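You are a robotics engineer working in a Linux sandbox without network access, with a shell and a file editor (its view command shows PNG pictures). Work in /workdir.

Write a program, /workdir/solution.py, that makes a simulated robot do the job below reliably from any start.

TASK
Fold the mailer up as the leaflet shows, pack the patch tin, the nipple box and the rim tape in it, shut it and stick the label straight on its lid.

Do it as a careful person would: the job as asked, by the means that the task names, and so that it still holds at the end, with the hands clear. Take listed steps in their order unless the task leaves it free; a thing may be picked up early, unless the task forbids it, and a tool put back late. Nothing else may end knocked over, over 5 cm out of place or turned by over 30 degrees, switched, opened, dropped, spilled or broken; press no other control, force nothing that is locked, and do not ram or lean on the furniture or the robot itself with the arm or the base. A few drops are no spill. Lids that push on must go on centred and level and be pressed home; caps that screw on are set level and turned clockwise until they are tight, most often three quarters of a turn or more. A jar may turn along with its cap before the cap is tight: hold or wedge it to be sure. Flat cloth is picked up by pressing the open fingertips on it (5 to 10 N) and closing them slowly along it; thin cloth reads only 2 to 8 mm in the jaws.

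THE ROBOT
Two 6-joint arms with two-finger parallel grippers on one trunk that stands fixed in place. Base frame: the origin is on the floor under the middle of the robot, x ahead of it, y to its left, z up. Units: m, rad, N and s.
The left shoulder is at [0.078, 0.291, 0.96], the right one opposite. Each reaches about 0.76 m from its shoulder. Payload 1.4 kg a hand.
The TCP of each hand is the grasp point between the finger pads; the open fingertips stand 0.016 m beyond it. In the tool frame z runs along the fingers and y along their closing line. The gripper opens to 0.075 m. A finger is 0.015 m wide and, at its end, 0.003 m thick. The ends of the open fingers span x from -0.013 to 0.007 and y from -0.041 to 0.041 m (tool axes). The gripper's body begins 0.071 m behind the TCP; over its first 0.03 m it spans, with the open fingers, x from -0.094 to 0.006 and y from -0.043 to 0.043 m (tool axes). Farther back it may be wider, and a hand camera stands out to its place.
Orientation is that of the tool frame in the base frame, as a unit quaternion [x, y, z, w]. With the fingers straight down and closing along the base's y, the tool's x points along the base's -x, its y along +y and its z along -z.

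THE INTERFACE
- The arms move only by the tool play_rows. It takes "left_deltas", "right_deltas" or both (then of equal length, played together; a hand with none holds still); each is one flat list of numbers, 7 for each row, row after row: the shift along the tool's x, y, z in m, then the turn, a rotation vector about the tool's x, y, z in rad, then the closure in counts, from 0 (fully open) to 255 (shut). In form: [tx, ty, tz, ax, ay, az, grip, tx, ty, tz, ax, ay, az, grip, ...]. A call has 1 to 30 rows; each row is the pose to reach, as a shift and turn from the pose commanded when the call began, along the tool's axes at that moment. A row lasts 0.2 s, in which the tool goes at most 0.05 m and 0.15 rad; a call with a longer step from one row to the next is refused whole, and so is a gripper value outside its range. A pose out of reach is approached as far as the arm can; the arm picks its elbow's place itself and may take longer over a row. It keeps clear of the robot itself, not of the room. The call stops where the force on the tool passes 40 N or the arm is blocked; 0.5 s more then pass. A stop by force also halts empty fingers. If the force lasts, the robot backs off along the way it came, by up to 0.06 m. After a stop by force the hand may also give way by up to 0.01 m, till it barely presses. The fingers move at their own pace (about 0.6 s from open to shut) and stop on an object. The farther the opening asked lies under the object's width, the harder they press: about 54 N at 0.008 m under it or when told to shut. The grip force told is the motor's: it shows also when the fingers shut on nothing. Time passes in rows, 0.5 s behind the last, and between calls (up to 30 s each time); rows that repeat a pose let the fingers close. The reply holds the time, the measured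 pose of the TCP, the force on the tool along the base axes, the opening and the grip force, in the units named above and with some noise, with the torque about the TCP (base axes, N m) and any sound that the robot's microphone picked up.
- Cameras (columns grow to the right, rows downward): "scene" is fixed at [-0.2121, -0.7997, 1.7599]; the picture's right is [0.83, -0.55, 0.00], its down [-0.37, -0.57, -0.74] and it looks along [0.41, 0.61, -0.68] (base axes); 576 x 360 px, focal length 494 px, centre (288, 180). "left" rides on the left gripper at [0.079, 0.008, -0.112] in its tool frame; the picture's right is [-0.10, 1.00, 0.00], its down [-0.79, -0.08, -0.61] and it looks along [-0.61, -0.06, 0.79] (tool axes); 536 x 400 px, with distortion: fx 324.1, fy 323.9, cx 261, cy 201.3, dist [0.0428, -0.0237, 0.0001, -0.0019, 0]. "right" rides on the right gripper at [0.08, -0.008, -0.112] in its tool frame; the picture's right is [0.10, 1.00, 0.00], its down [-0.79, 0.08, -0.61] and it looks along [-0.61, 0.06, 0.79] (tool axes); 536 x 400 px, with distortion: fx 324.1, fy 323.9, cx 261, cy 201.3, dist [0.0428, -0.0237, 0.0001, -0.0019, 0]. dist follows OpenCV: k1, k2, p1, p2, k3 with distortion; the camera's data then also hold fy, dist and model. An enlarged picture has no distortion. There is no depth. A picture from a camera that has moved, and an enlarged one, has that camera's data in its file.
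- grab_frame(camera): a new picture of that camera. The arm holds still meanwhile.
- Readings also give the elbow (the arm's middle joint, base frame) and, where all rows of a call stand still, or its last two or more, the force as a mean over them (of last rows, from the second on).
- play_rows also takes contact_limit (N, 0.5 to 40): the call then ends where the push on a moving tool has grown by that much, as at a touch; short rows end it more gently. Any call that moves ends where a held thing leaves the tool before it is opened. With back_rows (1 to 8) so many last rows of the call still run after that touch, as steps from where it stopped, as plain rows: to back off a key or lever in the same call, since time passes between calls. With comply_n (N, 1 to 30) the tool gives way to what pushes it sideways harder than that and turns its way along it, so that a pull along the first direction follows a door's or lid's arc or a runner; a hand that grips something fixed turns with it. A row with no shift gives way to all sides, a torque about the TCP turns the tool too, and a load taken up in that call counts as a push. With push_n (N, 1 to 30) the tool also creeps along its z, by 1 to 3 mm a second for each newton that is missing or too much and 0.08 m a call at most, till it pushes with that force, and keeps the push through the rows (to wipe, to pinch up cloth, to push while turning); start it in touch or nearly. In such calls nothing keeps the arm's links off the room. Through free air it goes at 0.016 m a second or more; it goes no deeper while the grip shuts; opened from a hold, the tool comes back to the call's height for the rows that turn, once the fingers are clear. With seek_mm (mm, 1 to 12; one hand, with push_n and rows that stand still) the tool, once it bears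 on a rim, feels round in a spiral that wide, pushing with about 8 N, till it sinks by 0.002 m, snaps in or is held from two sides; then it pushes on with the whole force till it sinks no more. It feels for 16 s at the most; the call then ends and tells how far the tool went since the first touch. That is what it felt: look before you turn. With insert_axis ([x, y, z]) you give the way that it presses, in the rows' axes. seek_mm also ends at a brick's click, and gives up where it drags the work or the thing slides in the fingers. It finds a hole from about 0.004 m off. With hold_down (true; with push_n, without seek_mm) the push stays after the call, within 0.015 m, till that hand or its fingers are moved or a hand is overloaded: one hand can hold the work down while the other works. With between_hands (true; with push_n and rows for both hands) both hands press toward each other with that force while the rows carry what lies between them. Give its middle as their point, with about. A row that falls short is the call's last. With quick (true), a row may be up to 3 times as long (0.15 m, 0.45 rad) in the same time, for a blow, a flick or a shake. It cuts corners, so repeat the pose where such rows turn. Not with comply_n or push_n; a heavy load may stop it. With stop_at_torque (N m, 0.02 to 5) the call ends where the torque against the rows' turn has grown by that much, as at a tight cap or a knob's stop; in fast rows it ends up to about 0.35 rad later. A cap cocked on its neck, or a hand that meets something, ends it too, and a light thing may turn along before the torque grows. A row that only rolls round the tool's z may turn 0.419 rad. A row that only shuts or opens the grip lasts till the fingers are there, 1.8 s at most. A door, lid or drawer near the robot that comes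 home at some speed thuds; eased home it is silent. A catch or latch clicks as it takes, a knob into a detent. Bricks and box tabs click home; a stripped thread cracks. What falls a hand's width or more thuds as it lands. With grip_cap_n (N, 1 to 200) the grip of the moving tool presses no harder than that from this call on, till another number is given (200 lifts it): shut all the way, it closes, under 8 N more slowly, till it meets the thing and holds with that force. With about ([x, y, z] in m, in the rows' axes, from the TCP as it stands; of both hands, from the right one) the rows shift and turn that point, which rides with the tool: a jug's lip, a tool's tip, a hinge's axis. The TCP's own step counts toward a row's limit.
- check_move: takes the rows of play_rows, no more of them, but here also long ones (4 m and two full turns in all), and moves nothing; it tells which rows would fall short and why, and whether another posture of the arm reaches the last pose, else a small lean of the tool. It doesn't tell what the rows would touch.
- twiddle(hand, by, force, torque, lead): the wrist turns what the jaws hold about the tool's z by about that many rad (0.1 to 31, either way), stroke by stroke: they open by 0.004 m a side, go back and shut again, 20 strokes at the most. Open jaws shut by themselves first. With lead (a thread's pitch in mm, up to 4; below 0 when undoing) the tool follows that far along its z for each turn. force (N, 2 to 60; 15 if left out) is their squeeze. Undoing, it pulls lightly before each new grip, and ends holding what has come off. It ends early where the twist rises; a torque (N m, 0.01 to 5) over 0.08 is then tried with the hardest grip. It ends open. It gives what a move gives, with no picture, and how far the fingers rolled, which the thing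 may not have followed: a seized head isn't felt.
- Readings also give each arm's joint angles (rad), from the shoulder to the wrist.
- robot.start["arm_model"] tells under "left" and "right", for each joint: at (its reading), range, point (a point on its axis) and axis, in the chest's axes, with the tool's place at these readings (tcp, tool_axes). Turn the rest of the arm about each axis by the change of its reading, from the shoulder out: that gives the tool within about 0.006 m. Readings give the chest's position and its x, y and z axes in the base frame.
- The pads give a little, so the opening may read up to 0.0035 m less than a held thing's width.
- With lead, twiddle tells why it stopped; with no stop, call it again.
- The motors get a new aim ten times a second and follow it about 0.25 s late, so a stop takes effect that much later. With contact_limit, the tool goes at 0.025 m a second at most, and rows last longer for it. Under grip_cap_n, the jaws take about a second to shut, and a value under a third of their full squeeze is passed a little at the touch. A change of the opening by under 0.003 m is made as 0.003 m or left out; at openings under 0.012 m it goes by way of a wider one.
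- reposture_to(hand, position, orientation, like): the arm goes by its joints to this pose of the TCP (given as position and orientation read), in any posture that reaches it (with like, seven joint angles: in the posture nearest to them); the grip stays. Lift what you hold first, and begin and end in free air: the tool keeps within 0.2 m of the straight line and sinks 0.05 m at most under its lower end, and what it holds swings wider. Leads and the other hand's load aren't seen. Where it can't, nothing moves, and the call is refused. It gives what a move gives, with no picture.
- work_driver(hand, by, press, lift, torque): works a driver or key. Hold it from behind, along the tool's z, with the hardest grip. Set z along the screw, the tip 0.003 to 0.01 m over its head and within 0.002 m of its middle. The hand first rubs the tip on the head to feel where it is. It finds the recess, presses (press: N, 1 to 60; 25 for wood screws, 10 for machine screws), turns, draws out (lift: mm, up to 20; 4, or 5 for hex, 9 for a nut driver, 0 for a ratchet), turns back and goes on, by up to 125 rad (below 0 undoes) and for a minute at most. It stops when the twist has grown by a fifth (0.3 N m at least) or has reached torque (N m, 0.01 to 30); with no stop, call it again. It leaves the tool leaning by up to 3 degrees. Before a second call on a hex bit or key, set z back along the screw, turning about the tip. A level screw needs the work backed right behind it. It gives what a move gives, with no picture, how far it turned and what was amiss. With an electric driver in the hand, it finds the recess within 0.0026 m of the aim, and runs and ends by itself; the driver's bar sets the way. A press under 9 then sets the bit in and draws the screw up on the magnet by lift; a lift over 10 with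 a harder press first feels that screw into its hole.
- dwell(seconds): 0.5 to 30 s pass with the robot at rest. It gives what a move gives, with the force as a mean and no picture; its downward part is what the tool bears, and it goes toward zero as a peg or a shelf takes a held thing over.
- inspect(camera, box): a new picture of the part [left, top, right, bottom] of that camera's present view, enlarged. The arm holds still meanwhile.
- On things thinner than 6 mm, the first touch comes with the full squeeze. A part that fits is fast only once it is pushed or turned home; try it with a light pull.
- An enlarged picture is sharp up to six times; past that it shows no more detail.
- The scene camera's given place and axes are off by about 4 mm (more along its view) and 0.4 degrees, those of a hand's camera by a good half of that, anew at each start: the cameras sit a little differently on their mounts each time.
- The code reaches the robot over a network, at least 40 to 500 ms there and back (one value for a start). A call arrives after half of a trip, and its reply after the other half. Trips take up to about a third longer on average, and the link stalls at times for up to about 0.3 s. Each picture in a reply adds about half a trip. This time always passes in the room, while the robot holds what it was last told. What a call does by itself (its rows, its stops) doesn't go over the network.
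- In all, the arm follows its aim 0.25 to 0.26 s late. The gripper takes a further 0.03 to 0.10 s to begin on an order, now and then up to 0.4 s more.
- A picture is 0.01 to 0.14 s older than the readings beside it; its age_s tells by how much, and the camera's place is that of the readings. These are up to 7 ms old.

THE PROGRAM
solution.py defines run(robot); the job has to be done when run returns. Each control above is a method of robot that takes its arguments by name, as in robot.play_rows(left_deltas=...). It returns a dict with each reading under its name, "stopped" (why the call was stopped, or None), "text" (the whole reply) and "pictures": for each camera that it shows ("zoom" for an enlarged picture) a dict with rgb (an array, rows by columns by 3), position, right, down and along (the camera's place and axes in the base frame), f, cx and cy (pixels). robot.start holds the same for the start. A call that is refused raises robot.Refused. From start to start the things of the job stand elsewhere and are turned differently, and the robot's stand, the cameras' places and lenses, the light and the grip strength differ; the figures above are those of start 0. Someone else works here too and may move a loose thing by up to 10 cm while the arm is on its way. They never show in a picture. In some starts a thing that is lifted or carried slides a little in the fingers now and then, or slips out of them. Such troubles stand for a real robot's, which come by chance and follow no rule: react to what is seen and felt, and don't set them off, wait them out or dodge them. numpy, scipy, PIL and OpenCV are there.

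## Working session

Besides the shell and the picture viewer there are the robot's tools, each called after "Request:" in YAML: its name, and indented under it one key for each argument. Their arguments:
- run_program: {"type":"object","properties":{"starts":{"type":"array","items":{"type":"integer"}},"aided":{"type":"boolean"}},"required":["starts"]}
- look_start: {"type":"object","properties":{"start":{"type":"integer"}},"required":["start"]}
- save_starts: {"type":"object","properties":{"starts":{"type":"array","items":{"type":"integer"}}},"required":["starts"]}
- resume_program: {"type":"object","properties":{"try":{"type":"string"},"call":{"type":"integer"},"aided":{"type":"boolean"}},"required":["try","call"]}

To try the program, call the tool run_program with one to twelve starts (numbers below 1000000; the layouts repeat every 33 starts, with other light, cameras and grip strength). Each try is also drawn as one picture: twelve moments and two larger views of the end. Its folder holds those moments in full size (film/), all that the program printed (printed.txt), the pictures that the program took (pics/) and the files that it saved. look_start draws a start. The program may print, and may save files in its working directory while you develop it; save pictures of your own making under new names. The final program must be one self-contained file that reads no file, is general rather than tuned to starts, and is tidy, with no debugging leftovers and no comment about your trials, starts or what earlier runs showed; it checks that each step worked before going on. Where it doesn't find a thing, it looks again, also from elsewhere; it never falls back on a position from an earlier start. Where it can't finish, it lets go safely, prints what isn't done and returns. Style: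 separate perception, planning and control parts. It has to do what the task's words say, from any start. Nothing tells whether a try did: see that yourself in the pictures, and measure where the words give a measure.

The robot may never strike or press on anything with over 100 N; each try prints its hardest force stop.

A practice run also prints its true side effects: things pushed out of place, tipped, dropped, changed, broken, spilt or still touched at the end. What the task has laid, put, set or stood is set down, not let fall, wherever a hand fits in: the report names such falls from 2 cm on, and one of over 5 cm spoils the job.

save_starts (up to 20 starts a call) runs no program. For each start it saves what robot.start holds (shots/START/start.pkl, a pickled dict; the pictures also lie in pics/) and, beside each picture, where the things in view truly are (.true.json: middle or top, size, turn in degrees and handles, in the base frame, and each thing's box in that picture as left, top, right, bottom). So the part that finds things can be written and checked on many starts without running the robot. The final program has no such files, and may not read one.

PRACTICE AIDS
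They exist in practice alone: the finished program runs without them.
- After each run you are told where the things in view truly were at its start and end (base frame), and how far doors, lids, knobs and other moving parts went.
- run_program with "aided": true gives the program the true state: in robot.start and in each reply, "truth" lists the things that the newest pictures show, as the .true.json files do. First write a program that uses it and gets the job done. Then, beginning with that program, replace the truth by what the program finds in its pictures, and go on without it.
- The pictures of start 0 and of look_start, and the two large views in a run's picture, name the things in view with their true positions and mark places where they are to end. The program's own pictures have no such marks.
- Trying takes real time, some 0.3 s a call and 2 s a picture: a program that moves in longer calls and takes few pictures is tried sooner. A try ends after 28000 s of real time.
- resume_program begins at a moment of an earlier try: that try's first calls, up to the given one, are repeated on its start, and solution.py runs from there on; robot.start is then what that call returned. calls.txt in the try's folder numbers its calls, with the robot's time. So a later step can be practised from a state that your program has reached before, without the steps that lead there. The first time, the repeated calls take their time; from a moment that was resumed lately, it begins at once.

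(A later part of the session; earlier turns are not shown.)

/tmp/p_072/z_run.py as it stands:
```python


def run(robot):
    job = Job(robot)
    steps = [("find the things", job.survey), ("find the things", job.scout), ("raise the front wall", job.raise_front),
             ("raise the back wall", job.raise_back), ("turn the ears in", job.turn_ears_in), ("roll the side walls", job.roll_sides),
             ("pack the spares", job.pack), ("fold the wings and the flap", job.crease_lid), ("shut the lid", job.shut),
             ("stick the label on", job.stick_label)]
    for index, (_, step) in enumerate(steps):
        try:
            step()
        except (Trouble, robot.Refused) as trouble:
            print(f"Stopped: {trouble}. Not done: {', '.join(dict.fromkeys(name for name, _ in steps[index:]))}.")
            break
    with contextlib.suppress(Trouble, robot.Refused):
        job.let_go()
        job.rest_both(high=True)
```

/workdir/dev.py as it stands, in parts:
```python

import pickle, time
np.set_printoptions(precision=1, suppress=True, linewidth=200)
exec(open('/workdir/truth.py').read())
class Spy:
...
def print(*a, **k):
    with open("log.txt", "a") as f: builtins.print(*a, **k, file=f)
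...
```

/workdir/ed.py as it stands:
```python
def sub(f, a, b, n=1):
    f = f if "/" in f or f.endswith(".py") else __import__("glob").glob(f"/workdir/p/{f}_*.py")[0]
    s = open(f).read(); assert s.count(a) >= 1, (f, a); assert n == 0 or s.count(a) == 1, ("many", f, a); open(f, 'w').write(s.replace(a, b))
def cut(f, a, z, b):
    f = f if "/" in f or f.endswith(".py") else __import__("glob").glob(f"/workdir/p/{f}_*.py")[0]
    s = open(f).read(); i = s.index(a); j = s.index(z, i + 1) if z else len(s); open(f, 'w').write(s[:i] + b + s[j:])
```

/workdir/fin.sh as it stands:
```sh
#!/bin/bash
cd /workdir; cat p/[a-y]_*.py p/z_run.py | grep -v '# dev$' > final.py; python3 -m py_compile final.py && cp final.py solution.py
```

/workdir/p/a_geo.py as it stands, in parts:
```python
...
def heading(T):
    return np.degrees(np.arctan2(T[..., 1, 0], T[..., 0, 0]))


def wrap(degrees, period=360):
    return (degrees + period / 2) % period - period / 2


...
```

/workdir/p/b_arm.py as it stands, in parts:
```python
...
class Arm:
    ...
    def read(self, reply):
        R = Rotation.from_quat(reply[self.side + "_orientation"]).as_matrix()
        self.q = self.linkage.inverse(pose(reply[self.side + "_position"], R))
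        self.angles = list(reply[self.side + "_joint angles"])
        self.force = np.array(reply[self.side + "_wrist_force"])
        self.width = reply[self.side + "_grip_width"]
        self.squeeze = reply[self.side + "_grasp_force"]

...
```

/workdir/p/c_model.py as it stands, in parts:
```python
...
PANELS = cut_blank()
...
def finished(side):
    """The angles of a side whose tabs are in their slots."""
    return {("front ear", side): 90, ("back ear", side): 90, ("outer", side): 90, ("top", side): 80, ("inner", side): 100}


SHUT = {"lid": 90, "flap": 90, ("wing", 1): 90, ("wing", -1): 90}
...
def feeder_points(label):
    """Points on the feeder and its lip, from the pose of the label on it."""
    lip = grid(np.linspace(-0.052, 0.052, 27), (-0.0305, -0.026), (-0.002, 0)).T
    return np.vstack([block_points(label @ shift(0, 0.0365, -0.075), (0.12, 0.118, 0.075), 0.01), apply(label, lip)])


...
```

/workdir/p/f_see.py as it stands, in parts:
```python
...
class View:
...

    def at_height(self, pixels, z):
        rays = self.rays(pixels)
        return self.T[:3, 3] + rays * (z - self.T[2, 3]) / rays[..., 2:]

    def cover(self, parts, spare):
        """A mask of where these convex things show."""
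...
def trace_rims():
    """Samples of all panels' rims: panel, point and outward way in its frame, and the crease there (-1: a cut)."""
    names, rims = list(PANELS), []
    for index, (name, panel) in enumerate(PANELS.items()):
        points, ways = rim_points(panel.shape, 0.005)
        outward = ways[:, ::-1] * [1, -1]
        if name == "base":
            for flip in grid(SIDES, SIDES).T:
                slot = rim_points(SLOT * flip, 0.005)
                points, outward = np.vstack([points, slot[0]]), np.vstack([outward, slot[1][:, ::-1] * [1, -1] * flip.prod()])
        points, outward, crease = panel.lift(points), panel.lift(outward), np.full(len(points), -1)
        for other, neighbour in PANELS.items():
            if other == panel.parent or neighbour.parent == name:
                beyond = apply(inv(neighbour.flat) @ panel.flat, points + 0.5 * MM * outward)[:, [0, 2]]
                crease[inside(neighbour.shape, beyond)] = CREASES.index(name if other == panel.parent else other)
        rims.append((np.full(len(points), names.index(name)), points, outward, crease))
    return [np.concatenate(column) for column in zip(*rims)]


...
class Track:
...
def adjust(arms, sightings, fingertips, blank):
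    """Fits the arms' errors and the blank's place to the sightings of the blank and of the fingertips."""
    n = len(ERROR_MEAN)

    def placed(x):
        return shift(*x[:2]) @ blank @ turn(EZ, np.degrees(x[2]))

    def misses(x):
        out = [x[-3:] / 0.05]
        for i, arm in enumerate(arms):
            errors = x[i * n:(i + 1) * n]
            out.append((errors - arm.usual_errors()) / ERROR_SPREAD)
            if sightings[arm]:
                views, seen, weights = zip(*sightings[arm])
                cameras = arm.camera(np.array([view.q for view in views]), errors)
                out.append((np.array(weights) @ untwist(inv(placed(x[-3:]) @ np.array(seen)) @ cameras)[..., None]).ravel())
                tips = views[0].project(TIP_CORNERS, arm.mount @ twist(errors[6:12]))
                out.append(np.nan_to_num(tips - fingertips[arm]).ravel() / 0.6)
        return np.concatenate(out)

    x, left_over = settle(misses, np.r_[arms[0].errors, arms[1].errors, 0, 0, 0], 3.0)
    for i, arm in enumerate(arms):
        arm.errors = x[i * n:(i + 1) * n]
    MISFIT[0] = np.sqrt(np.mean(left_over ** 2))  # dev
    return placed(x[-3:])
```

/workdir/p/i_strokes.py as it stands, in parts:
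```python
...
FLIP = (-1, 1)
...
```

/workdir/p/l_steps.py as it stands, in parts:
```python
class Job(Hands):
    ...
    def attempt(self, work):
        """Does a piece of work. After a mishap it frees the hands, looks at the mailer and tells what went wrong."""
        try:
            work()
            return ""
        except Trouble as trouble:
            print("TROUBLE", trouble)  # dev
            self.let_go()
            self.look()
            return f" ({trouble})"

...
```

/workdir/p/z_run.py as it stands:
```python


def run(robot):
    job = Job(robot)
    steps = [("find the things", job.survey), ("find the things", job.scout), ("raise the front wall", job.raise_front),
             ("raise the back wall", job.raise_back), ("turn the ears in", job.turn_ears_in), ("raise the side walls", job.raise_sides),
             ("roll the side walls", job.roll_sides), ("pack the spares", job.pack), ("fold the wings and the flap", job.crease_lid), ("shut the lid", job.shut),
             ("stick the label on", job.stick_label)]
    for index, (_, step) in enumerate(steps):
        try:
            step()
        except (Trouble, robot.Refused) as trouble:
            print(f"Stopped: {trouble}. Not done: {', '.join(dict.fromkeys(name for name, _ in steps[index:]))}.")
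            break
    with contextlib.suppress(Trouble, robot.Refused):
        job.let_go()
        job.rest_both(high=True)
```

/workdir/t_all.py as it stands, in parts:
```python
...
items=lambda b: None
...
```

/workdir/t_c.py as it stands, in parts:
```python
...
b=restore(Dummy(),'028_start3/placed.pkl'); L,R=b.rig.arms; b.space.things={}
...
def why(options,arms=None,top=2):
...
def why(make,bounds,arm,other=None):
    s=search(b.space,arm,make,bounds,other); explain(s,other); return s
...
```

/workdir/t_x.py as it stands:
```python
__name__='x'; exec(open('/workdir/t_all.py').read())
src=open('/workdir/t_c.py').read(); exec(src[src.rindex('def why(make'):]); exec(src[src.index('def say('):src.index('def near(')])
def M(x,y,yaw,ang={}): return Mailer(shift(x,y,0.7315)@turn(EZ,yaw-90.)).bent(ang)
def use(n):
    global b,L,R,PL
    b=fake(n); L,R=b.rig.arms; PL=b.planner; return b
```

```bash
cd /workdir && python3 - <<'E'
from ed import *
sub('l','''            print("TROUBLE", trouble)  # dev
''','''            print(f"Mishap: {trouble}.")
''')
E
grep -n 'TROUBLE' *.sh dev.py | cut -c1-120; cat x/f1.py; sed -n '120,150p' dev.py; ./fin.sh; wc final.py; python3 - <<'E'
import ast,re,builtins
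src=open('/workdir/final.py').read(); t=ast.parse(src)
defs=[n.name for n in ast.walk(t) if isinstance(n,(ast.FunctionDef,ast.ClassDef))]+[x.id for n in t.body if isinstance(n,ast.Assign) for x in ast.walk(n) if isinstance(x,ast.Name) and isinstance(x.ctx,ast.Store)]
print('unused',[d for d in defs if len(re.findall(r'\b'+d+r'\b',src))<2])
stored={n.id for n in ast.walk(t) if isinstance(n,ast.Name) and isinstance(n.ctx,ast.Store)}|{a.arg for a in ast.walk(t) if isinstance(a,ast.arg)}|set(defs)|{(a.asname or a.name) for a in ast.walk(t) if isinstance(a,ast.alias)}|set(dir(builtins))
print('undefined',{n.id for n in ast.walk(t) if isinstance(n,ast.Name) and n.id not in stored})
attrs={n.attr for n in ast.walk(t) if isinstance(n,ast.Attribute) and isinstance(n.ctx,ast.Store)}-{n.attr for n in ast.walk(t) if isinstance(n,ast.Attribute) and isinstance(n.ctx,ast.Load)}
print('attrs never read',attrs)
for f in ast.walk(t):
    if isinstance(f,ast.FunctionDef):
        st={n.id for n in ast.walk(f) if isinstance(n,ast.Name) and isinstance(n.ctx,ast.Store)}|{a.arg for a in f.args.args}; ld={n.id for n in ast.walk(f) if isinstance(n,ast.Name) and isinstance(n.ctx,ast.Load)}
        if st-ld-{'_','self'}: print(f.name,st-ld-{'_','self'})
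import symtable
def walk(tb):
    for s in tb.get_symbols():
        if s.is_global() and s.is_referenced() and s.get_name() not in top and not hasattr(builtins,s.get_name()): print('undefined global',s.get_name(),tb.get_name())
    for c in tb.get_children(): walk(c)
tb=symtable.symtable(src,'f','exec'); top={s.get_name() for s in tb.get_symbols() if s.is_assigned() or s.is_imported() or s.is_namespace()}; walk(tb)
E
```

```text
cl.sh:3:./lg.sh $1 "$2" . 400 | sed -n "/${3:-.}/,\$p" | grep -v '^scout\|^misfit\|^driver\|^TROUBLE stopped' | sed -E '

@guarded
def run(robot):
    b = begin(robot); b.look(); steps(b)
    return b
def layout(n):
    import json
    out = {}
    for c in ("scene", "left", "right"):
        d = json.load(open(f"/workdir/shots/{n % 33}/pics/000_{c}.true.json"))
        for t in (d if isinstance(d, list) else d["things"]): out[t["name"]] = t
    return list(out.values())
def keep(b, name):
    b.eyes.scene(b.mailer.points()); save(b, name)
def desc(s): return '%s %s %s room %.0f' % (s.arm.side, tag(s.panel), [round(v, 3) if abs(v) < 1 else round(v) for v in s.x.tolist()], s.room * 1e3)
def tell(what, s): print(what, desc(s), "| " + desc(s.hold) if s.hold else "", show(s.shapes[-1], 999) if gap(s.shapes[0].T, s.shapes[-1].T)[0] > 0.005 else "")
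import builtins, traceback
def print(*a, **k):
    with open("log.txt", "a") as f: builtins.print(*a, **k, file=f)
def guarded(f):
    def run(robot):
        t0 = time.time()
        try: f(robot)
        except Exception as e: print(traceback.format_exc()[-900:]); builtins.print("FAILED", repr(e))
        builtins.print("real %.0f s, cpu %.0f s" % (time.time() - t0, time.process_time()))
    return run

def items(b):
    for n in ("rim tape", "nipple box", "patch tin"):
        t = b.rig.robot.truth.get(n)
        if t: print("   ", n, place(inv(b.mailer.T), t["centre"]) * 1e3, "yaw %.0f" % wrap(t["yaw"] - heading(b.mailer.T), 180), "tilt", t["tilt"])
def steps(b, first=None):
    names = ["raise_front", "raise_back", "turn_ears_in", "raise_sides", "roll_sides", "pack", "crease_lid", "shut", "stick_label"]
    for name in names[names.index(first or names[0]):]:
        print("==", name); getattr(b, name)(); builtins.print(name, end=" ")
  2812  18500 150036 final.py
unused ['wrap', 'run', 'at_height']
undefined {'trouble'}
attrs never read {'squeeze'}
trace_rims {'index'}
adjust {'left_over'}
undefined global self top
```

```bash
cd /workdir && sed -n 24,172p p/a_geo.py
```

```text
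    """A step did not work out."""


class NoRoom(Trouble):
    """The hands cannot get at the work."""


# ---------------------------------------------------------------- geometry (all of it takes arrays of things)

def vec(*parts):
    return np.stack(np.broadcast_arrays(*parts), -1).astype(float)


def dot(a, b):
    return np.sum(a * b, -1)


def norm(a):
    return np.linalg.norm(a, axis=-1)


def unit(a):
    return np.asarray(a, float) / (norm(a)[..., None] + 1e-12)


def sind(degrees):
    return np.sin(np.radians(degrees))


def cosd(degrees):
    return np.cos(np.radians(degrees))


def rot(turn):
    turn = np.asarray(turn, float)
    return Rotation.from_rotvec(turn.reshape(-1, 3)).as_matrix().reshape(turn.shape[:-1] + (3, 3))


def rotvec(R):
    return Rotation.from_matrix(R.reshape(-1, 3, 3)).as_rotvec().reshape(R.shape[:-2] + (3,))


def pose(position=(0, 0, 0), R=np.eye(3)):
    position = np.asarray(position, float)
    T = np.zeros(np.broadcast_shapes(position.shape[:-1], R.shape[:-2]) + (4, 4))
    T[..., :3, :3], T[..., :3, 3], T[..., 3, 3] = R, position, 1
    return T


def shift(x=0.0, y=0.0, z=0.0):
    return pose(vec(x, y, z))


def turn(axis, degrees):
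    return pose(R=rot(np.radians(degrees)[..., None] * axis))


def inv(T):
    R = np.swapaxes(T[..., :3, :3], -1, -2)
    return pose(-(R @ T[..., :3, 3:])[..., 0], R)


def place(T, point):
    """One point for each pose."""
    return (T[..., :3, :3] @ np.asarray(point, float)[..., None])[..., 0] + T[..., :3, 3]


def apply(T, points):
    """A list of points for each pose."""
    return points @ np.swapaxes(T[..., :3, :3], -1, -2) + T[..., None, :3, 3]


def twist(x):
    return pose(x[..., :3], rot(x[..., 3:]))


def untwist(T):
    return np.concatenate([T[..., :3, 3], rotvec(T[..., :3, :3])], -1)


def axes(z, toward):
    """The orientation with this z whose x leans toward the given direction."""
    z = unit(z)
    x = unit(toward - z * dot(np.asarray(toward, float), z)[..., None])
    z = np.broadcast_to(z, x.shape)
    return np.stack([x, np.cross(z, x), z], -1)


def heading(T):
    return np.degrees(np.arctan2(T[..., 1, 0], T[..., 0, 0]))


def wrap(degrees, period=360):
    return (degrees + period / 2) % period - period / 2


def gap(A, B):
    """Distance and angle between poses."""
    x = untwist(inv(A) @ B)
    return norm(x[..., :3]), norm(x[..., 3:])


def blend(A, B, share):
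    return A @ twist(np.asarray(share, float)[..., None] * untwist(inv(A) @ B))


def grid(*ranges):
    """All combinations of the values, as one array for each range."""
    return np.array(list(itertools.product(*ranges)), float).reshape(-1, len(ranges)).T


def rim_points(polygon, step):
    """Points along a closed polygon's sides, and each side's direction."""
    points, ways = [], []
    for a, b in zip(polygon, np.roll(polygon, -1, 0)):
        count = max(1, round(norm(b - a) / step))
        points += [a + (b - a) * (i + 0.5) / count for i in range(count)]
        ways += [unit(b - a)] * count
    return np.array(points), np.array(ways)


def inside(polygon, points):
    """Which of the plane points lie within the polygon."""
    result = np.zeros(points.shape[:-1], bool)
    x, y = points[..., 0], points[..., 1]
    for (ax, ay), (bx, by) in zip(polygon, np.roll(polygon, -1, 0)):
        if ay != by:
            result ^= ((ay > y) != (by > y)) & (x < ax + (y - ay) * (bx - ax) / (by - ay))
    return result


def block_points(T, size, step=0.015):
    """Points on the top and sides of a block that stands on the origin of T."""
    points = grid(*[np.linspace(-s / 2, s / 2, max(2, round(s / step) + 1)) for s in size]).T
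    outer = (np.abs(points[:, :2]) > np.array(size[:2]) / 2 - 1e-6).any(1) | (points[:, 2] > size[2] / 2 - 1e-6)
    return apply(T, points[outer] + [0, 0, size[2] / 2])


def settle(misses, x, soft, rounds=3):
    """Least squares that heeds misses beyond `soft` less and less; gives the solution and its misses."""
    for _ in range(rounds):
        miss = misses(x)
        J, step = np.stack([(misses(x + 1e-6 * e) - miss) / 1e-6 for e in np.eye(len(x))], 1), 0 * x
        weight = np.ones(len(miss))
        for _ in range(15):
            step = -np.linalg.solve((J.T * weight) @ J, J.T @ (weight * miss))
            weight = 1 / (1 + ((miss + J @ step) / soft) ** 2)
        x = x + step
    return x, misses(x)
```

```bash
cd /workdir && python3 - <<'E'
from ed import *
sub('a','''def wrap(degrees, period=360):
    return (degrees + period / 2) % period - period / 2


''','')
sub('a','less and less; gives the solution and its misses.','less and less.')
sub('a','    return x, misses(x)','    return x')
sub('p/f_see.py','''    def at_height(self, pixels, z):
        rays = self.rays(pixels)
        return self.T[:3, 3] + rays * (z - self.T[2, 3]) / rays[..., 2:]

''','')
sub('p/f_see.py','x, left_over = settle','x = settle')
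sub('p/f_see.py','np.mean(left_over ** 2)','np.mean(misses(x) ** 2)')
sub('p/f_see.py','for index, (name, panel) in enumerate(PANELS.items()):\n        points, ways','for name, panel in PANELS.items():\n        points, ways')
sub('b','"_grasp_force"]','"_grasp_force"]  # dev')
s=open('dev.py').read().replace("import pickle, time\n","import pickle, time\ndef wrap(degrees, period=360): return (degrees + period / 2) % period - period / 2\n",1); open('dev.py','w').write(s)
E
grep -n 'settle(' p/*.py; sed -i 's/\^TROUBLE stopped/^Mishap: stopped/' cl.sh; (timeout 500 python3 t_all.py 14 & timeout 500 python3 t_all.py 0; wait) | cut -c1-900
```

```text
p/a_geo.py:158:def settle(misses, x, soft, rounds=3):
p/f_see.py:340:    x = settle(misses, np.r_[arms[0].errors, arms[1].errors, 0, 0, 0], 3.0)
14 107s >(380,0,0)L:27 pL:10 frontR:17/15 >(330,-10,0)L:26 [11s] pL:4 beLL:8 beLL:5 beLL:10/20 beRR:10/16 feLL:7/25 feRR:7/16 lift(front)R:15/16 >(380,-100,0)L:33 [10s] lift(front)L:15/16 sqL:27 roll(beL)R:9/13 roll(oR)L:14/8 tapeR:11 boxR:8 tinR:11 wRR:20/12 crimpR:26/16 wLL:31/7 crimpL:20/12 >(390,-120,-8)L:16 [38s] flapL:11/7 tuckR:15 labelL:4/16 rubR:39
0 134s pL:16 frontR:17/26 >(330,70,4)L:21 pL:12 beLL:6 beLL:8 beLL:12 beLL:7/18 >(355,40,-12)L:22 beRR:10/21 feLL:8/19 feRR:5/26 >(365,40,-4)L:36 [12s] lift(front)R:16/16 >(365,0,-8)L:40 [12s] lift(front)L:16/16 sqL:26 roll(beL)R:7/11 roll(oR)L:13/7 tapeR:11 boxR:8 >(345,30,-4)L:36 [11s] tinR:9 wRR:17/13 crimpR:17/16 wLL:18/7 crimpL:27/12 >(390,120,8)L:19 [40s] flapR:10/7 tuckL:15 labelL:8/16 rubL:39
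```

```bash
cd /workdir && cat > t_lab.py <<'E'
import sys; args=sys.argv[1:]
exec(open('t_x.py').read())
for n in map(int,args):
    use(n); b.space.things['feeder']=feeder_points(b.label)
    m=M(.39,.12 if n in (0,1,24,31) else -.12,0,{**finished(1),**finished(-1),'front':89,'back':90,**SHUT})
    for side in (-1,1):
        print(n,side,np.round(b.label[:2,3]*1e3),round(heading(b.label)),end='')
        s=why(partial(labellings,m,b.label,side),[(0, 90), (0.011, 0.02), (0.006, 0.016), FLIP, (0, 50), (0, 40), (0, 55), (0, 40)],L)
        if s.room>0.0065: break
E
(python3 t_lab.py $(seq 0 16) > /tmp/a.txt & python3 t_lab.py $(seq 17 32) > /tmp/b.txt; wait); cat /tmp/a.txt /tmp/b.txt | sed 's/    left None//' | cut -c1-175
```

```text
0 -1 [353. 492.] -124 [0.065, 0.012, 0.009, -0.205, 30, 2, 25, 17] room 8 cost 0.009 ['feeder@take3 8', 'lid@open14 8', 'joint2@out15 9', 'own@out15 9']
1 -1 [426. 468.] -68 [51, 0.013, 0.008, -0.066, 21, 14, 18, 13] room 7 cost 0.006 ['feeder@under1 7', 'own@out15 7', 'lid@open14 7', 'iL@open14 8']
2 -1 [496. 321.] -100 [50, 0.013, 0.009, -0.691, 20, 16, 19, 12] room 6 cost 0.006 ['feeder@take3 6', 'lid@open14 6', 'iL@open14 7', 'driver@in0 14']
2 1 [496. 321.] -100 [5, 0.018, 0.013, 0.159, 32, 8, 26, 16] room 6 cost 0.008 ['feeder@take3 6', 'lid@open14 6', 'own@out15 10', 'flap@open14 10']
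3 -1 [422. 416.] -115 [28, 0.018, 0.01, -0.567, 21, 20, 21, 19] room 7 cost 0.008 ['feeder@take3 7', 'lid@open14 7', 'flap@open14 9', 'own@out15 12']
4 -1 [264. 411.] -86 [51, 0.013, 0.008, -0.066, 21, 14, 18, 13] room 7 cost 0.006 ['feeder@under1 7', 'lid@open14 7', 'own@peel6 7', 'iL@open14 8']
5 -1 [356. 347.] -70 [60, 0.013, 0.007, -0.087, 28, 27, 4, 35] room 6 cost 0.009 ['feeder@under1 6', 'lid@open14 6', 'own@in0 7', 'flap@open14 10']
5 1 [356. 347.] -70 [26, 0.013, 0.012, 0.298, 28, 11, 31, 39] room 6 cost 0.009 ['feeder@under2 6', 'own@in0 6', 'lid@open14 12', 'joint2@out15 16']
6 -1 [450. 326.] -84 [50, 0.011, 0.007, -0.663, 22, 11, 15, 17] room 8 cost 0.007 ['feeder@take3 8', 'driver@take3 8', 'lid@open14 8', 'flap@open14 9']
7 -1 [454. 435.] -113 [21, 0.018, 0.009, -0.552, 25, 32, 25, 20] room 8 cost 0.013 ['lid@open14 8', 'driver@under1 8', 'feeder@under1 8', 'joint5@out15 10']
8 -1 [488. 430.] -74 [50, 0.011, 0.007, -0.663, 22, 11, 15, 17] room 8 cost 0.007 ['feeder@take3 8', 'lid@open14 8', 'flap@open14 9', 'own@out15 9']
9 -1 [350. 358.] -94 [45, 0.02, 0.008, -0.441, 32, 0.0, 17, 20] room 6 cost 0.007 ['feeder@take3 6', 'lid@open14 6', 'flap@open14 8', 'own@in0 11']
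9 1 [350. 358.] -94 [29, 0.018, 0.01, 0.516, 46, 20, 31, 40] room 4 cost 0.017 ['feeder@under2 4', 'joint2@in0 5', 'own@in0 5', 'back@peel8 45']
10 -1 [299. 397.] -107 [54, 0.019, 0.008, -0.505, 17, 28, 7, 37] room 6 cost 0.006 ['feeder@under1 6', 'lid@open14 7', 'flap@open14 7', 'joint3@peel8 10']
10 1 [299. 397.] -107 [90, 0.02, 0.016, 0.083, 17, 28, 32, 18] room -17 cost 0.008 ['joint2@out15 -321', 'own@out15 -321', 'feeder@under1 -1', 'joint4@peel8 42']
11 -1 [319. 328.] -96 [58, 0.014, 0.007, -0.015, 28, 25, 4, 38] room 6 cost 0.009 ['feeder@under1 6', 'lid@open14 7', 'own@under1 8', 'flap@open14 10']
11 1 [319. 328.] -96 [56, 0.011, 0.009, 0.344, 27, 22, 40, 29] room -17 cost 0.013 ['joint2@out15 -149', 'own@out15 -149', 'feeder@under2 5', 'back@peel7 45']
12 -1 [338. 422.] -84 [53, 0.019, 0.008, -0.603, 17, 28, 6, 36] room 6 cost 0.006 ['feeder@under2 6', 'lid@open14 6', 'own@out15 7', 'flap@open14 7']
12 1 [338. 422.] -84 [27, 0.013, 0.006, 0.396, 50, 26, 28, 40] room 5 cost 0.024 ['joint2@in0 5', 'own@in0 5', 'feeder@under2 5', 'back@peel8 45']
13 -1 [468. 361.] -82 [54, 0.019, 0.008, -0.621, 18, 27, 6, 37] room 6 cost 0.005 ['feeder@under1 6', 'lid@open14 6', 'flap@open14 7', 'own@out15 8']
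13 1 [468. 361.] -82 [5, 0.018, 0.013, 0.159, 32, 8, 26, 16] room 6 cost 0.008 ['feeder@take3 6', 'lid@open14 6', 'own@out15 10', 'flap@open14 10']
14 -1 [338. 331.] -65 [72, 0.014, 0.006, -0.892, 24, 29, 18, 23] room 4 cost 0.010 ['feeder@under2 4', 'own@in0 4', 'lid@open14 8', 'flap@open14 10']
14 1 [338. 331.] -65 [13, 0.017, 0.011, 0.78, 39, 9, 30, 34] room 6 cost 0.013 ['feeder@under2 6', 'own@peel6 6', 'lid@open14 11', 'joint2@peel6 13']
15 -1 [332. 328.] -93 [58, 0.014, 0.007, -0.054, 28, 25, 2, 38] room 6 cost 0.009 ['own@under1 6', 'feeder@under1 6', 'lid@open14 7', 'flap@open14 9']
15 1 [332. 328.] -93 [50, 0.017, 0.008, 1, 22, 20, 12, 29] room -18 cost 0.007 ['joint2@out15 -149', 'own@out15 -149', 'feeder@under2 6', 'back@peel8 45']
16 -1 [399. 486.] -83 [54, 0.019, 0.008, -0.631, 18, 25, 7, 36] room 6 cost 0.005 ['feeder@under1 6', 'lid@open14 7', 'flap@open14 7', 'own@out15 9']
16 1 [399. 486.] -83 [0.0, 0.016, 0.011, 0.936, 41, 0.478, 25, 24] room 6 cost 0.010 ['joint2@in0 6', 'own@in0 6', 'feeder@under2 6', 'lid@open14 8']
17 -1 [306. 325.] -102 [55, 0.016, 0.008, -0.315, 29, 23, 27, 22] room 6 cost 0.011 ['feeder@under2 6', 'own@under1 7', 'lid@open14 10', 'driver@take3 12']
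17 1 [306. 325.] -102 [74, 0.019, 0.009, 0.831, 23, 25, 9, 29] room -17 cost 0.006 ['joint2@out15 -237', 'own@out15 -237', 'feeder@under1 1', 'back@peel7 45']Traceback (most recent call last):
  File "/workdir/t_lab.py", line 4, in <module>
    use(n); b.space.things['feeder']=feeder_points(b.label)
    ~~~^^^
  File "<string>", line 6, in use
  File "<string>", line 45, in fake
  File "<string>", line 56, in true_label
IndexError: list index out of range
```

```bash
cd /workdir && ./fin.sh && grep -n 'open(\|pickle\|/workdir\|# dev' solution.py; cp solution.py final_098.py
```

```text
(no output)
```

Request:
run_program:
  starts: [132,133,146,137,141,144,145,148,149,150,151,152]

```text
start 132: the program ran to its end; ended at 1690 s after 908 calls; force stops 0; side effects: none; picture: runs/098_start132/film.png
truly, at the start (base frame, m): mailer middle [0.38, 0.17, 0.731], turned -66.0 degrees; patch tin middle [0.483, -0.129, 0.742], turned -5.0 degrees; mailer inside top [0.383, 0.172, 0.733], turned -66.0 degrees; nipple box middle [0.474, -0.2, 0.742], turned -14.0 degrees; rim tape middle [0.458, -0.273, 0.742], turned -9.0 degrees; label middle [0.354, 0.492, 0.805], turned -124.0 degrees; mailer left outer wall middle [0.33, 0.285, 0.731], turned to -0.0 degrees (shut 90.0, open 0.0); mailer left front ear middle [0.252, 0.234, 0.731], turned to -0.0 degrees (shut 90.0, open 0.0); mailer left wall top middle [0.314, 0.321, 0.731], turned to 0.0 degrees (shut 90.0, open 0.0); mailer front wall middle [0.295, 0.133, 0.731], turned to 0.0 degrees (shut 90.0, open 0.0); mailer left inner wall middle [0.298, 0.357, 0.731], turned to 0.0 degrees (shut 90.0, open 0.0); mailer left back ear middle [0.419, 0.308, 0.731], turned to 0.0 degrees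 (shut 90.0, open 0.0); mailer back wall middle [0.465, 0.207, 0.731], turned to -0.0 degrees (shut 90.0, open 0.0); mailer right front ear middle [0.34, 0.032, 0.731], turned to -0.0 degrees (shut 90.0, open 0.0); mailer right outer wall middle [0.43, 0.056, 0.731], turned to -0.0 degrees (shut 90.0, open 0.0); label feeder middle [0.384, 0.471, 0.767], turned -124.0 degrees
truly, at the end (base frame, m): label middle [0.382, 0.111, 0.804], turned -81.0 degrees; mailer left wall top middle [0.366, 0.209, 0.804], turned to 92.0 degrees (shut 90.0, open 0.0); mailer lid middle [0.379, 0.125, 0.802], turned to 91.4 degrees (shut 90.0, open 0.0); mailer front wall middle [0.323, 0.116, 0.768], turned to 89.3 degrees (shut 90.0, open 0.0); mailer tuck flap middle [0.326, 0.117, 0.767], turned to 88.3 degrees (shut 90.0, open 0.0); mailer left lid wing middle [0.369, 0.202, 0.775], turned to 89.2 degrees (shut 90.0, open 0.0); mailer left outer wall middle [0.365, 0.213, 0.768], turned to 89.6 degrees (shut 90.0, open 0.0); mailer left inner wall middle [0.367, 0.205, 0.768], turned to 87.5 degrees (shut 90.0, open 0.0); mailer right wall top middle [0.392, 0.041, 0.805], turned to 88.1 degrees (shut 90.0, open 0.0); mailer right lid wing middle [0.392, 0.05, 0.775], turned to 90.8 degrees (shut 90.0, open 0.0); mailer back wall middle [0.434, 0.133, 0.768], turned to 91.0 degrees (shut 90.0, open 0.0); mailer right inner wall middle [0.391, 0.045, 0.769], turned to 91.4 degrees (shut 90.0, open 0.0); mailer right outer wall middle [0.392, 0.037, 0.768], turned to 89.6 degrees (shut 90.0, open 0.0); spares tray middle [0.471, -0.202, 0.736], turned -9.0 degrees; label feeder middle [0.385, 0.471, 0.767], turned -125.0 degrees
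truly, parts that move: mailer left outer wall turns from 90 (shut) to 0 (open) degrees: -0 at the start, -1.2 to 93.4 on the way, 89.6 at the end; mailer left front ear turns from 90 (shut) to 0 (open) degrees: -0 at the start, -37.7 to 139.8 on the way, 89.5 at the end; mailer left wall top turns from 90 (shut) to 0 (open) degrees: 0 at the start, -1.4 to 99.5 on the way, 92 at the end; mailer front wall turns from 90 (shut) to 0 (open) degrees: 0 at the start, 0 to 150.7 on the way, 89.3 at the end; mailer left inner wall turns from 90 (shut) to 0 (open) degrees: 0 at the start, -1.4 to 99 on the way, 87.5 at the end; mailer left back ear turns from 90 (shut) to 0 (open) degrees: 0 at the start, -21 to 145.7 on the way, 89.5 at the end; mailer back wall turns from 90 (shut) to 0 (open) degrees: -0 at the start, -0.1 to 145.9 on the way, 91 at the end; mailer right front ear turns from 90 (shut) to 0 (open) degrees: -0 at the start, -37.7 to 143.5 on the way, 89.5 at the end
Mishap: stopped in row 2 (left hand): the held thing left the tool.

start 133: the program ran to its end; ended at 1611 s after 931 calls; force stops 0; side effects: none; picture: runs/098_start133/film.png
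truly, at the start (base frame, m): mailer middle [0.398, 0.161, 0.731], turned -109.0 degrees; patch tin middle [0.415, -0.182, 0.742], turned -10.0 degrees; mailer inside top [0.402, 0.16, 0.733], turned -109.0 degrees; nipple box middle [0.399, -0.252, 0.742], turned -19.0 degrees; rim tape middle [0.377, -0.323, 0.742], turned -14.0 degrees; label middle [0.426, 0.468, 0.805], turned -68.0 degrees; mailer right inner wall middle [0.331, -0.031, 0.731], turned to 0.0 degrees (shut 90.0, open 0.0); mailer front wall middle [0.31, 0.192, 0.731], turned to 0.0 degrees (shut 90.0, open 0.0); mailer right wall top middle [0.344, 0.006, 0.731], turned to 0.0 degrees (shut 90.0, open 0.0); mailer left front ear middle [0.348, 0.296, 0.731], turned to -0.0 degrees (shut 90.0, open 0.0); spares tray middle [0.397, -0.254, 0.736], turned -14.0 degrees; mailer right front ear middle [0.275, 0.088, 0.731], turned to -0.0 degrees (shut 90.0, open 0.0); mailer right outer wall middle [0.357, 0.043, 0.731], turned to -0.0 degrees (shut 90.0, open 0.0); mailer left outer wall middle [0.439, 0.28, 0.731], turned to -0.0 degrees (shut 90.0, open 0.0); mailer back wall middle [0.486, 0.131, 0.731], turned to -0.0 degrees (shut 90.0, open 0.0); mailer left wall top middle [0.452, 0.317, 0.731], turned to 0.0 degrees (shut 90.0, open 0.0)
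truly, at the end (base frame, m): mailer middle [0.378, 0.125, 0.731], turned -89.0 degrees; label middle [0.379, 0.111, 0.804], turned -89.0 degrees; mailer left wall top middle [0.377, 0.21, 0.804], turned to 92.1 degrees (shut 90.0, open 0.0); mailer lid middle [0.378, 0.125, 0.802], turned to 91.4 degrees (shut 90.0, open 0.0); mailer front wall middle [0.321, 0.124, 0.768], turned to 89.3 degrees (shut 90.0, open 0.0); mailer left front ear middle [0.345, 0.209, 0.767], turned to 89.5 degrees (shut 90.0, open 0.0); mailer tuck flap middle [0.324, 0.124, 0.767], turned to 88.3 degrees (shut 90.0, open 0.0); spares tray middle [0.397, -0.254, 0.736], turned -14.0 degrees; mailer left lid wing middle [0.379, 0.202, 0.775], turned to 89.2 degrees (shut 90.0, open 0.0); mailer left inner wall middle [0.377, 0.206, 0.768], turned to 87.3 degrees (shut 90.0, open 0.0); mailer left outer wall middle [0.377, 0.213, 0.768], turned to 89.6 degrees (shut 90.0, open 0.0); mailer right wall top middle [0.38, 0.04, 0.805], turned to 88.1 degrees (shut 90.0, open 0.0); mailer right lid wing middle [0.382, 0.047, 0.775], turned to 89.2 degrees (shut 90.0, open 0.0); mailer right inner wall middle [0.38, 0.043, 0.769], turned to 91.4 degrees (shut 90.0, open 0.0); mailer right outer wall middle [0.38, 0.036, 0.768], turned to 89.6 degrees (shut 90.0, open 0.0); mailer back wall middle [0.434, 0.126, 0.768], turned to 91.0 degrees (shut 90.0, open 0.0)
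truly, parts that move: mailer right inner wall turns from 90 (shut) to 0 (open) degrees: 0 at the start, -1.5 to 109.7 on the way, 91.4 at the end; mailer front wall turns from 90 (shut) to 0 (open) degrees: 0 at the start, 0 to 153.6 on the way, 89.3 at the end; mailer right wall top turns from 90 (shut) to 0 (open) degrees: 0 at the start, -1.5 to 98 on the way, 88.1 at the end; mailer left front ear turns from 90 (shut) to 0 (open) degrees: -0 at the start, -48.7 to 145.4 on the way, 89.5 at the end; mailer right front ear turns from 90 (shut) to 0 (open) degrees: -0 at the start, -26.1 to 142.5 on the way, 89.5 at the end; mailer right outer wall turns from 90 (shut) to 0 (open) degrees: -0 at the start, -1.4 to 92.8 on the way, 89.6 at the end; mailer left outer wall turns from 90 (shut) to 0 (open) degrees: -0 at the start, -0 to 94 on the way, 89.6 at the end; mailer back wall turns from 90 (shut) to 0 (open) degrees: -0 at the start, -0.5 to 145.3 on the way, 91 at the end

start 146: the program ran to its end; ended at 1774 s after 873 calls; force stops 0; side effects: none; picture: runs/098_start146/film.png
truly, at the start (base frame, m): mailer middle [0.334, -0.088, 0.731], turned -101.0 degrees; patch tin middle [0.397, -0.331, 0.742], turned 89.0 degrees; mailer inside top [0.338, -0.089, 0.733], turned -101.0 degrees; nipple box middle [0.469, -0.336, 0.742], turned 80.0 degrees; rim tape middle [0.543, -0.346, 0.742], turned 85.0 degrees; label middle [0.338, 0.331, 0.805], turned -65.0 degrees; mailer right inner wall middle [0.295, -0.289, 0.731], turned to 0.0 degrees (shut 90.0, open 0.0); mailer right wall top middle [0.302, -0.25, 0.731], turned to 0.0 degrees (shut 90.0, open 0.0); mailer right outer wall middle [0.31, -0.211, 0.731], turned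 to -0.0 degrees (shut 90.0, open 0.0); mailer left front ear middle [0.265, 0.037, 0.731], turned to -0.0 degrees (shut 90.0, open 0.0); mailer right back ear middle [0.403, -0.214, 0.731], turned to 0.0 degrees (shut 90.0, open 0.0); mailer left outer wall middle [0.358, 0.034, 0.731], turned to -0.0 degrees (shut 90.0, open 0.0); mailer right front ear middle [0.223, -0.179, 0.731], turned to -0.0 degrees (shut 90.0, open 0.0); mailer left wall top middle [0.365, 0.073, 0.731], turned to 0.0 degrees (shut 90.0, open 0.0); mailer front wall middle [0.243, -0.071, 0.731], turned to 0.0 degrees (shut 90.0, open 0.0); spares tray middle [0.471, -0.338, 0.736], turned 85.0 degrees
truly, at the end (base frame, m): label middle [0.386, -0.125, 0.804], turned -88.0 degrees; blue nipple driver middle [0.412, 0.49, 0.796], turned -90.0 degrees; mailer right wall top middle [0.391, -0.194, 0.805], turned to 88.8 degrees (shut 90.0, open 0.0); label feeder middle [0.372, 0.347, 0.767], turned -65.0 degrees; mailer right front ear middle [0.36, -0.195, 0.767], turned to 89.5 degrees (shut 90.0, open 0.0); driver holder middle [0.41, 0.49, 0.753], turned -90.0 degrees; mailer right outer wall middle [0.391, -0.198, 0.768], turned to 89.6 degrees (shut 90.0, open 0.0); mailer right lid wing middle [0.393, -0.186, 0.775], turned to 89.2 degrees (shut 90.0, open 0.0); mailer right inner wall middle [0.391, -0.19, 0.769], turned to 90.7 degrees (shut 90.0, open 0.0); spares tray middle [0.471, -0.337, 0.736], turned 85.0 degrees; mailer lid middle [0.388, -0.109, 0.802], turned to 91.4 degrees (shut 90.0, open 0.0); mailer front wall middle [0.331, -0.111, 0.768], turned to 89.3 degrees (shut 90.0, open 0.0); mailer tuck flap middle [0.334, -0.111, 0.767], turned to 88.3 degrees (shut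 90.0, open 0.0); mailer back wall middle [0.444, -0.107, 0.768], turned to 91.0 degrees (shut 90.0, open 0.0); mailer left wall top middle [0.385, -0.024, 0.804], turned to 91.2 degrees (shut 90.0, open 0.0); mailer left lid wing middle [0.387, -0.032, 0.775], turned to 90.3 degrees (shut 90.0, open 0.0)
truly, parts that move: mailer right inner wall turns from 90 (shut) to 0 (open) degrees: 0 at the start, -1.6 to 103.4 on the way, 90.7 at the end; mailer right wall top turns from 90 (shut) to 0 (open) degrees: 0 at the start, -1.6 to 99.5 on the way, 88.8 at the end; mailer right outer wall turns from 90 (shut) to 0 (open) degrees: -0 at the start, -1.7 to 93.3 on the way, 89.6 at the end; mailer left front ear turns from 90 (shut) to 0 (open) degrees: -0 at the start, -46.7 to 143.5 on the way, 89.5 at the end; mailer right back ear turns from 90 (shut) to 0 (open) degrees: 0 at the start, -9.2 to 143.4 on the way, 89.5 at the end; mailer left outer wall turns from 90 (shut) to 0 (open) degrees: -0 at the start, -1.8 to 93.2 on the way, 89.6 at the end; mailer right front ear turns from 90 (shut) to 0 (open) degrees: -0 at the start, -24.9 to 145.1 on the way, 89.5 at the end; mailer left wall top turns from 90 (shut) to 0 (open) degrees: 0 at the start, -1.4 to 99.7 on the way, 91.2 at the end

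start 137: the program ran to its end; ended at 1796 s after 988 calls; force stops 0; side effects: none; picture: runs/098_start137/film.png
truly, at the start (base frame, m): mailer middle [0.364, -0.01, 0.731], turned -61.0 degrees; patch tin middle [0.267, -0.363, 0.742], turned 104.0 degrees; mailer inside top [0.368, -0.008, 0.733], turned -61.0 degrees; nipple box middle [0.338, -0.349, 0.742], turned 95.0 degrees; rim tape middle [0.411, -0.34, 0.742], turned 100.0 degrees; label middle [0.356, 0.348, 0.805], turned -70.0 degrees; mailer left front ear middle [0.231, 0.043, 0.731], turned to -0.0 degrees (shut 90.0, open 0.0); mailer left outer wall middle [0.304, 0.1, 0.731], turned to -0.0 degrees (shut 90.0, open 0.0); mailer left wall top middle [0.285, 0.135, 0.731], turned to 0.0 degrees (shut 90.0, open 0.0); mailer left inner wall middle [0.267, 0.17, 0.731], turned to 0.0 degrees (shut 90.0, open 0.0); mailer front wall middle [0.283, -0.054, 0.731], turned to 0.0 degrees (shut 90.0, open 0.0); mailer left back ear middle [0.392, 0.131, 0.731], turned to 0.0 degrees (shut 90.0, open 0.0); mailer back wall middle [0.446, 0.035, 0.731], turned to -0.0 degrees (shut 90.0, open 0.0); mailer right front ear middle [0.337, -0.15, 0.731], turned to -0.0 degrees (shut 90.0, open 0.0); spares tray middle [0.34, -0.351, 0.736], turned 100.0 degrees; mailer left lid wing middle [0.476, 0.17, 0.731], turned to 0.0 degrees (shut 90.0, open 0.0)
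truly, at the end (base frame, m): mailer middle [0.382, -0.125, 0.731], turned -92.0 degrees; label middle [0.382, -0.14, 0.804], turned -94.0 degrees; spares tray middle [0.34, -0.351, 0.736], turned 100.0 degrees; mailer right wall top middle [0.379, -0.21, 0.805], turned to 90.1 degrees (shut 90.0, open 0.0); mailer right front ear middle [0.348, -0.209, 0.767], turned to 89.5 degrees (shut 90.0, open 0.0); mailer right outer wall middle [0.379, -0.214, 0.768], turned to 89.6 degrees (shut 90.0, open 0.0); mailer right lid wing middle [0.381, -0.202, 0.775], turned to 90.8 degrees (shut 90.0, open 0.0); mailer right inner wall middle [0.379, -0.207, 0.769], turned to 89.3 degrees (shut 90.0, open 0.0); mailer lid middle [0.383, -0.125, 0.802], turned to 91.4 degrees (shut 90.0, open 0.0); mailer front wall middle [0.326, -0.123, 0.768], turned to 89.3 degrees (shut 90.0, open 0.0); mailer tuck flap middle [0.329, -0.123, 0.767], turned to 88.3 degrees (shut 90.0, open 0.0); label feeder middle [0.39, 0.36, 0.767], turned -70.0 degrees; mailer left wall top middle [0.386, -0.04, 0.804], turned to 91.6 degrees (shut 90.0, open 0.0); mailer left front ear middle [0.354, -0.039, 0.767], turned to 89.5 degrees (shut 90.0, open 0.0); mailer back wall middle [0.438, -0.127, 0.768], turned to 91.0 degrees (shut 90.0, open 0.0); mailer left outer wall middle [0.386, -0.037, 0.768], turned to 89.6 degrees (shut 90.0, open 0.0)
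truly, parts that move: mailer left front ear turns from 90 (shut) to 0 (open) degrees: -0 at the start, -52.2 to 143.5 on the way, 89.5 at the end; mailer left outer wall turns from 90 (shut) to 0 (open) degrees: -0 at the start, -0.5 to 93.6 on the way, 89.6 at the end; mailer left wall top turns from 90 (shut) to 0 (open) degrees: 0 at the start, 0 to 99.1 on the way, 91.6 at the end; mailer left inner wall turns from 90 (shut) to 0 (open) degrees: 0 at the start, 0 to 110.2 on the way, 87.8 at the end; mailer front wall turns from 90 (shut) to 0 (open) degrees: 0 at the start, 0 to 154.6 on the way, 89.3 at the end; mailer left back ear turns from 90 (shut) to 0 (open) degrees: 0 at the start, -20.8 to 143.1 on the way, 89.5 at the end; mailer back wall turns from 90 (shut) to 0 (open) degrees: -0 at the start, -0 to 145.6 on the way, 91 at the end; mailer right front ear turns from 90 (shut) to 0 (open) degrees: -0 at the start, -52.2 to 145 on the way, 89.5 at the end
Mishap: the left hand falls short.

start 141: the program ran to its end; ended at 1735 s after 963 calls; force stops 0; side effects: none; picture: runs/098_start141/film.png
truly, at the start (base frame, m): mailer middle [0.399, -0.019, 0.731], turned -122.0 degrees; patch tin middle [0.48, -0.469, 0.742], turned 161.0 degrees; mailer inside top [0.402, -0.021, 0.733], turned -122.0 degrees; nipple box middle [0.506, -0.401, 0.742], turned 152.0 degrees; rim tape middle [0.539, -0.335, 0.742], turned 157.0 degrees; label middle [0.35, 0.358, 0.805], turned -94.0 degrees; blue nipple driver middle [0.412, 0.49, 0.796], turned -90.0 degrees; label feeder middle [0.387, 0.356, 0.767], turned -94.0 degrees; driver holder middle [0.41, 0.49, 0.753], turned -90.0 degrees; plug rack middle [0.285, 0.53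, 0.741], turned -90.0 degrees; front wheel middle [0.405, 0.745, 0.93], turned -90.0 degrees; mailer left inner wall middle [0.508, 0.154, 0.731], turned to 0.0 degrees (shut 90.0, open 0.0); mailer left front ear middle [0.381, 0.124, 0.731], turned to -0.0 degrees (shut 90.0, open 0.0); mailer left wall top middle [0.487, 0.12, 0.731], turned to 0.0 degrees (shut 90.0, open 0.0); spares tray middle [0.509, -0.4, 0.736], turned 157.0 degrees; mailer left outer wall middle [0.466, 0.087, 0.731], turned to -0.0 degrees (shut 90.0, open 0.0)
truly, at the end (base frame, m): mailer middle [0.39, -0.122, 0.731], turned -98.0 degrees; label middle [0.388, -0.135, 0.804], turned -98.0 degrees; blue nipple driver middle [0.412, 0.49, 0.796], turned -90.0 degrees; label feeder middle [0.387, 0.356, 0.767], turned -94.0 degrees; plug rack middle [0.285, 0.53, 0.741], turned -90.0 degrees; mailer right wall top middle [0.378, -0.206, 0.805], turned to 90.4 degrees (shut 90.0, open 0.0); driver holder middle [0.41, 0.49, 0.753], turned -90.0 degrees; mailer right front ear middle [0.346, -0.202, 0.767], turned to 89.5 degrees (shut 90.0, open 0.0); mailer right outer wall middle [0.377, -0.209, 0.768], turned to 89.6 degrees (shut 90.0, open 0.0); mailer right lid wing middle [0.381, -0.198, 0.775], turned to 90.3 degrees (shut 90.0, open 0.0); mailer right inner wall middle [0.378, -0.202, 0.769], turned to 89.1 degrees (shut 90.0, open 0.0); spares tray middle [0.509, -0.4, 0.736], turned 157.0 degrees; mailer lid middle [0.39, -0.122, 0.802], turned to 91.4 degrees (shut 90.0, open 0.0); mailer front wall middle [0.333, -0.114, 0.768], turned to 89.3 degrees (shut 90.0, open 0.0); mailer tuck flap middle [0.336, -0.114, 0.767], turned to 88.3 degrees (shut 90.0, open 0.0); front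 wheel middle [0.405, 0.745, 0.93], turned -90.0 degrees
truly, parts that move: mailer left inner wall turns from 90 (shut) to 0 (open) degrees: 0 at the start, -1.2 to 110.5 on the way, 87.3 at the end; mailer left front ear turns from 90 (shut) to 0 (open) degrees: -0 at the start, -38.3 to 155.3 on the way, 89.5 at the end; mailer left wall top turns from 90 (shut) to 0 (open) degrees: 0 at the start, -1 to 99.5 on the way, 92.1 at the end; mailer left outer wall turns from 90 (shut) to 0 (open) degrees: -0 at the start, -6.1 to 94 on the way, 89.6 at the end; mailer right inner wall turns from 90 (shut) to 0 (open) degrees: 0 at the start, -1.7 to 101.1 on the way, 89.1 at the end; mailer right wall top turns from 90 (shut) to 0 (open) degrees: 0 at the start, -2 to 99.5 on the way, 90.4 at the end; mailer right outer wall turns from 90 (shut) to 0 (open) degrees: -0 at the start, -5.4 to 93.6 on the way, 89.6 at the end; mailer right back ear turns from 90 (shut) to 0 (open) degrees: 0 at the start, -9.5 to 144.3 on the way, 89.5 at the end

start 144: the program ran to its end; ended at 1663 s after 880 calls; force stops 0; side effects: none; picture: runs/098_start144/film.png
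truly, at the start (base frame, m): mailer middle [0.303, 0.088, 0.731], turned -105.0 degrees; patch tin middle [0.519, -0.379, 0.742], turned -160.0 degrees; mailer inside top [0.307, 0.087, 0.733], turned -105.0 degrees; nipple box middle [0.497, -0.31, 0.742], turned -169.0 degrees; rim tape middle [0.48, -0.238, 0.742], turned -164.0 degrees; label middle [0.338, 0.422, 0.805], turned -84.0 degrees; mailer front wall middle [0.214, 0.112, 0.731], turned to -0.0 degrees (shut 90.0, open 0.0); mailer right front ear middle [0.186, 0.006, 0.731], turned to -0.0 degrees (shut 90.0, open 0.0); mailer right outer wall middle [0.271, -0.033, 0.731], turned to -0.0 degrees (shut 90.0, open 0.0); mailer back wall middle [0.393, 0.063, 0.731], turned to -0.0 degrees (shut 90.0, open 0.0); mailer left front ear middle [0.244, 0.218, 0.731], turned to -0.0 degrees (shut 90.0, open 0.0); mailer left outer wall middle [0.336, 0.208, 0.731], turned to -0.0 degrees (shut 90.0, open 0.0); mailer right wall top middle [0.26, -0.071, 0.731], turned to 0.0 degrees (shut 90.0, open 0.0); mailer right back ear middle [0.363, -0.043, 0.731], turned to 0.0 degrees (shut 90.0, open 0.0); mailer left back ear middle [0.421, 0.17, 0.731], turned to 0.0 degrees (shut 90.0, open 0.0); mailer left wall top middle [0.347, 0.247, 0.731], turned to 0.0 degrees (shut 90.0, open 0.0)
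truly, at the end (base frame, m): mailer middle [0.384, 0.121, 0.731], turned -90.0 degrees; label middle [0.382, 0.106, 0.804], turned -91.0 degrees; mailer left wall top middle [0.384, 0.206, 0.805], turned to 89.5 degrees (shut 90.0, open 0.0); mailer lid middle [0.384, 0.121, 0.802], turned to 91.4 degrees (shut 90.0, open 0.0); mailer left lid wing middle [0.386, 0.198, 0.775], turned to 89.9 degrees (shut 90.0, open 0.0); mailer left front ear middle [0.353, 0.206, 0.767], turned to 89.5 degrees (shut 90.0, open 0.0); mailer left inner wall middle [0.384, 0.202, 0.769], turned to 89.9 degrees (shut 90.0, open 0.0); mailer left outer wall middle [0.384, 0.209, 0.768], turned to 89.6 degrees (shut 90.0, open 0.0); mailer front wall middle [0.327, 0.121, 0.768], turned to 89.3 degrees (shut 90.0, open 0.0); mailer tuck flap middle [0.33, 0.121, 0.767], turned to 88.3 degrees (shut 90.0, open 0.0); mailer right wall top middle [0.384, 0.036, 0.804], turned to 92.0 degrees (shut 90.0, open 0.0); mailer back wall middle [0.44, 0.121, 0.768], turned to 91.0 degrees (shut 90.0, open 0.0); mailer right lid wing middle [0.386, 0.043, 0.775], turned to 89.2 degrees (shut 90.0, open 0.0); mailer right inner wall middle [0.384, 0.039, 0.768], turned to 87.5 degrees (shut 90.0, open 0.0); mailer right outer wall middle [0.384, 0.032, 0.768], turned to 89.6 degrees (shut 90.0, open 0.0); spares tray middle [0.499, -0.308, 0.736], turned -164.0 degrees
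truly, parts that move: mailer front wall turns from 90 (shut) to 0 (open) degrees: -0 at the start, -0 to 151.7 on the way, 89.3 at the end; mailer right front ear turns from 90 (shut) to 0 (open) degrees: -0 at the start, -21.8 to 142.6 on the way, 89.5 at the end; mailer right outer wall turns from 90 (shut) to 0 (open) degrees: -0 at the start, -1 to 94 on the way, 89.6 at the end; mailer back wall turns from 90 (shut) to 0 (open) degrees: -0 at the start, -0.1 to 145.8 on the way, 91 at the end; mailer left front ear turns from 90 (shut) to 0 (open) degrees: -0 at the start, -41.8 to 143.2 on the way, 89.5 at the end; mailer left outer wall turns from 90 (shut) to 0 (open) degrees: -0 at the start, -1.7 to 93.6 on the way, 89.6 at the end; mailer right wall top turns from 90 (shut) to 0 (open) degrees: 0 at the start, -1.3 to 99.4 on the way, 92 at the end; mailer right back ear turns from 90 (shut) to 0 (open) degrees: 0 at the start, -9.5 to 145.7 on the way, 89.5 at the end

start 145: the program ran to its end; ended at 1559 s after 851 calls; force stops 0; side effects: none; picture: runs/098_start145/film.png
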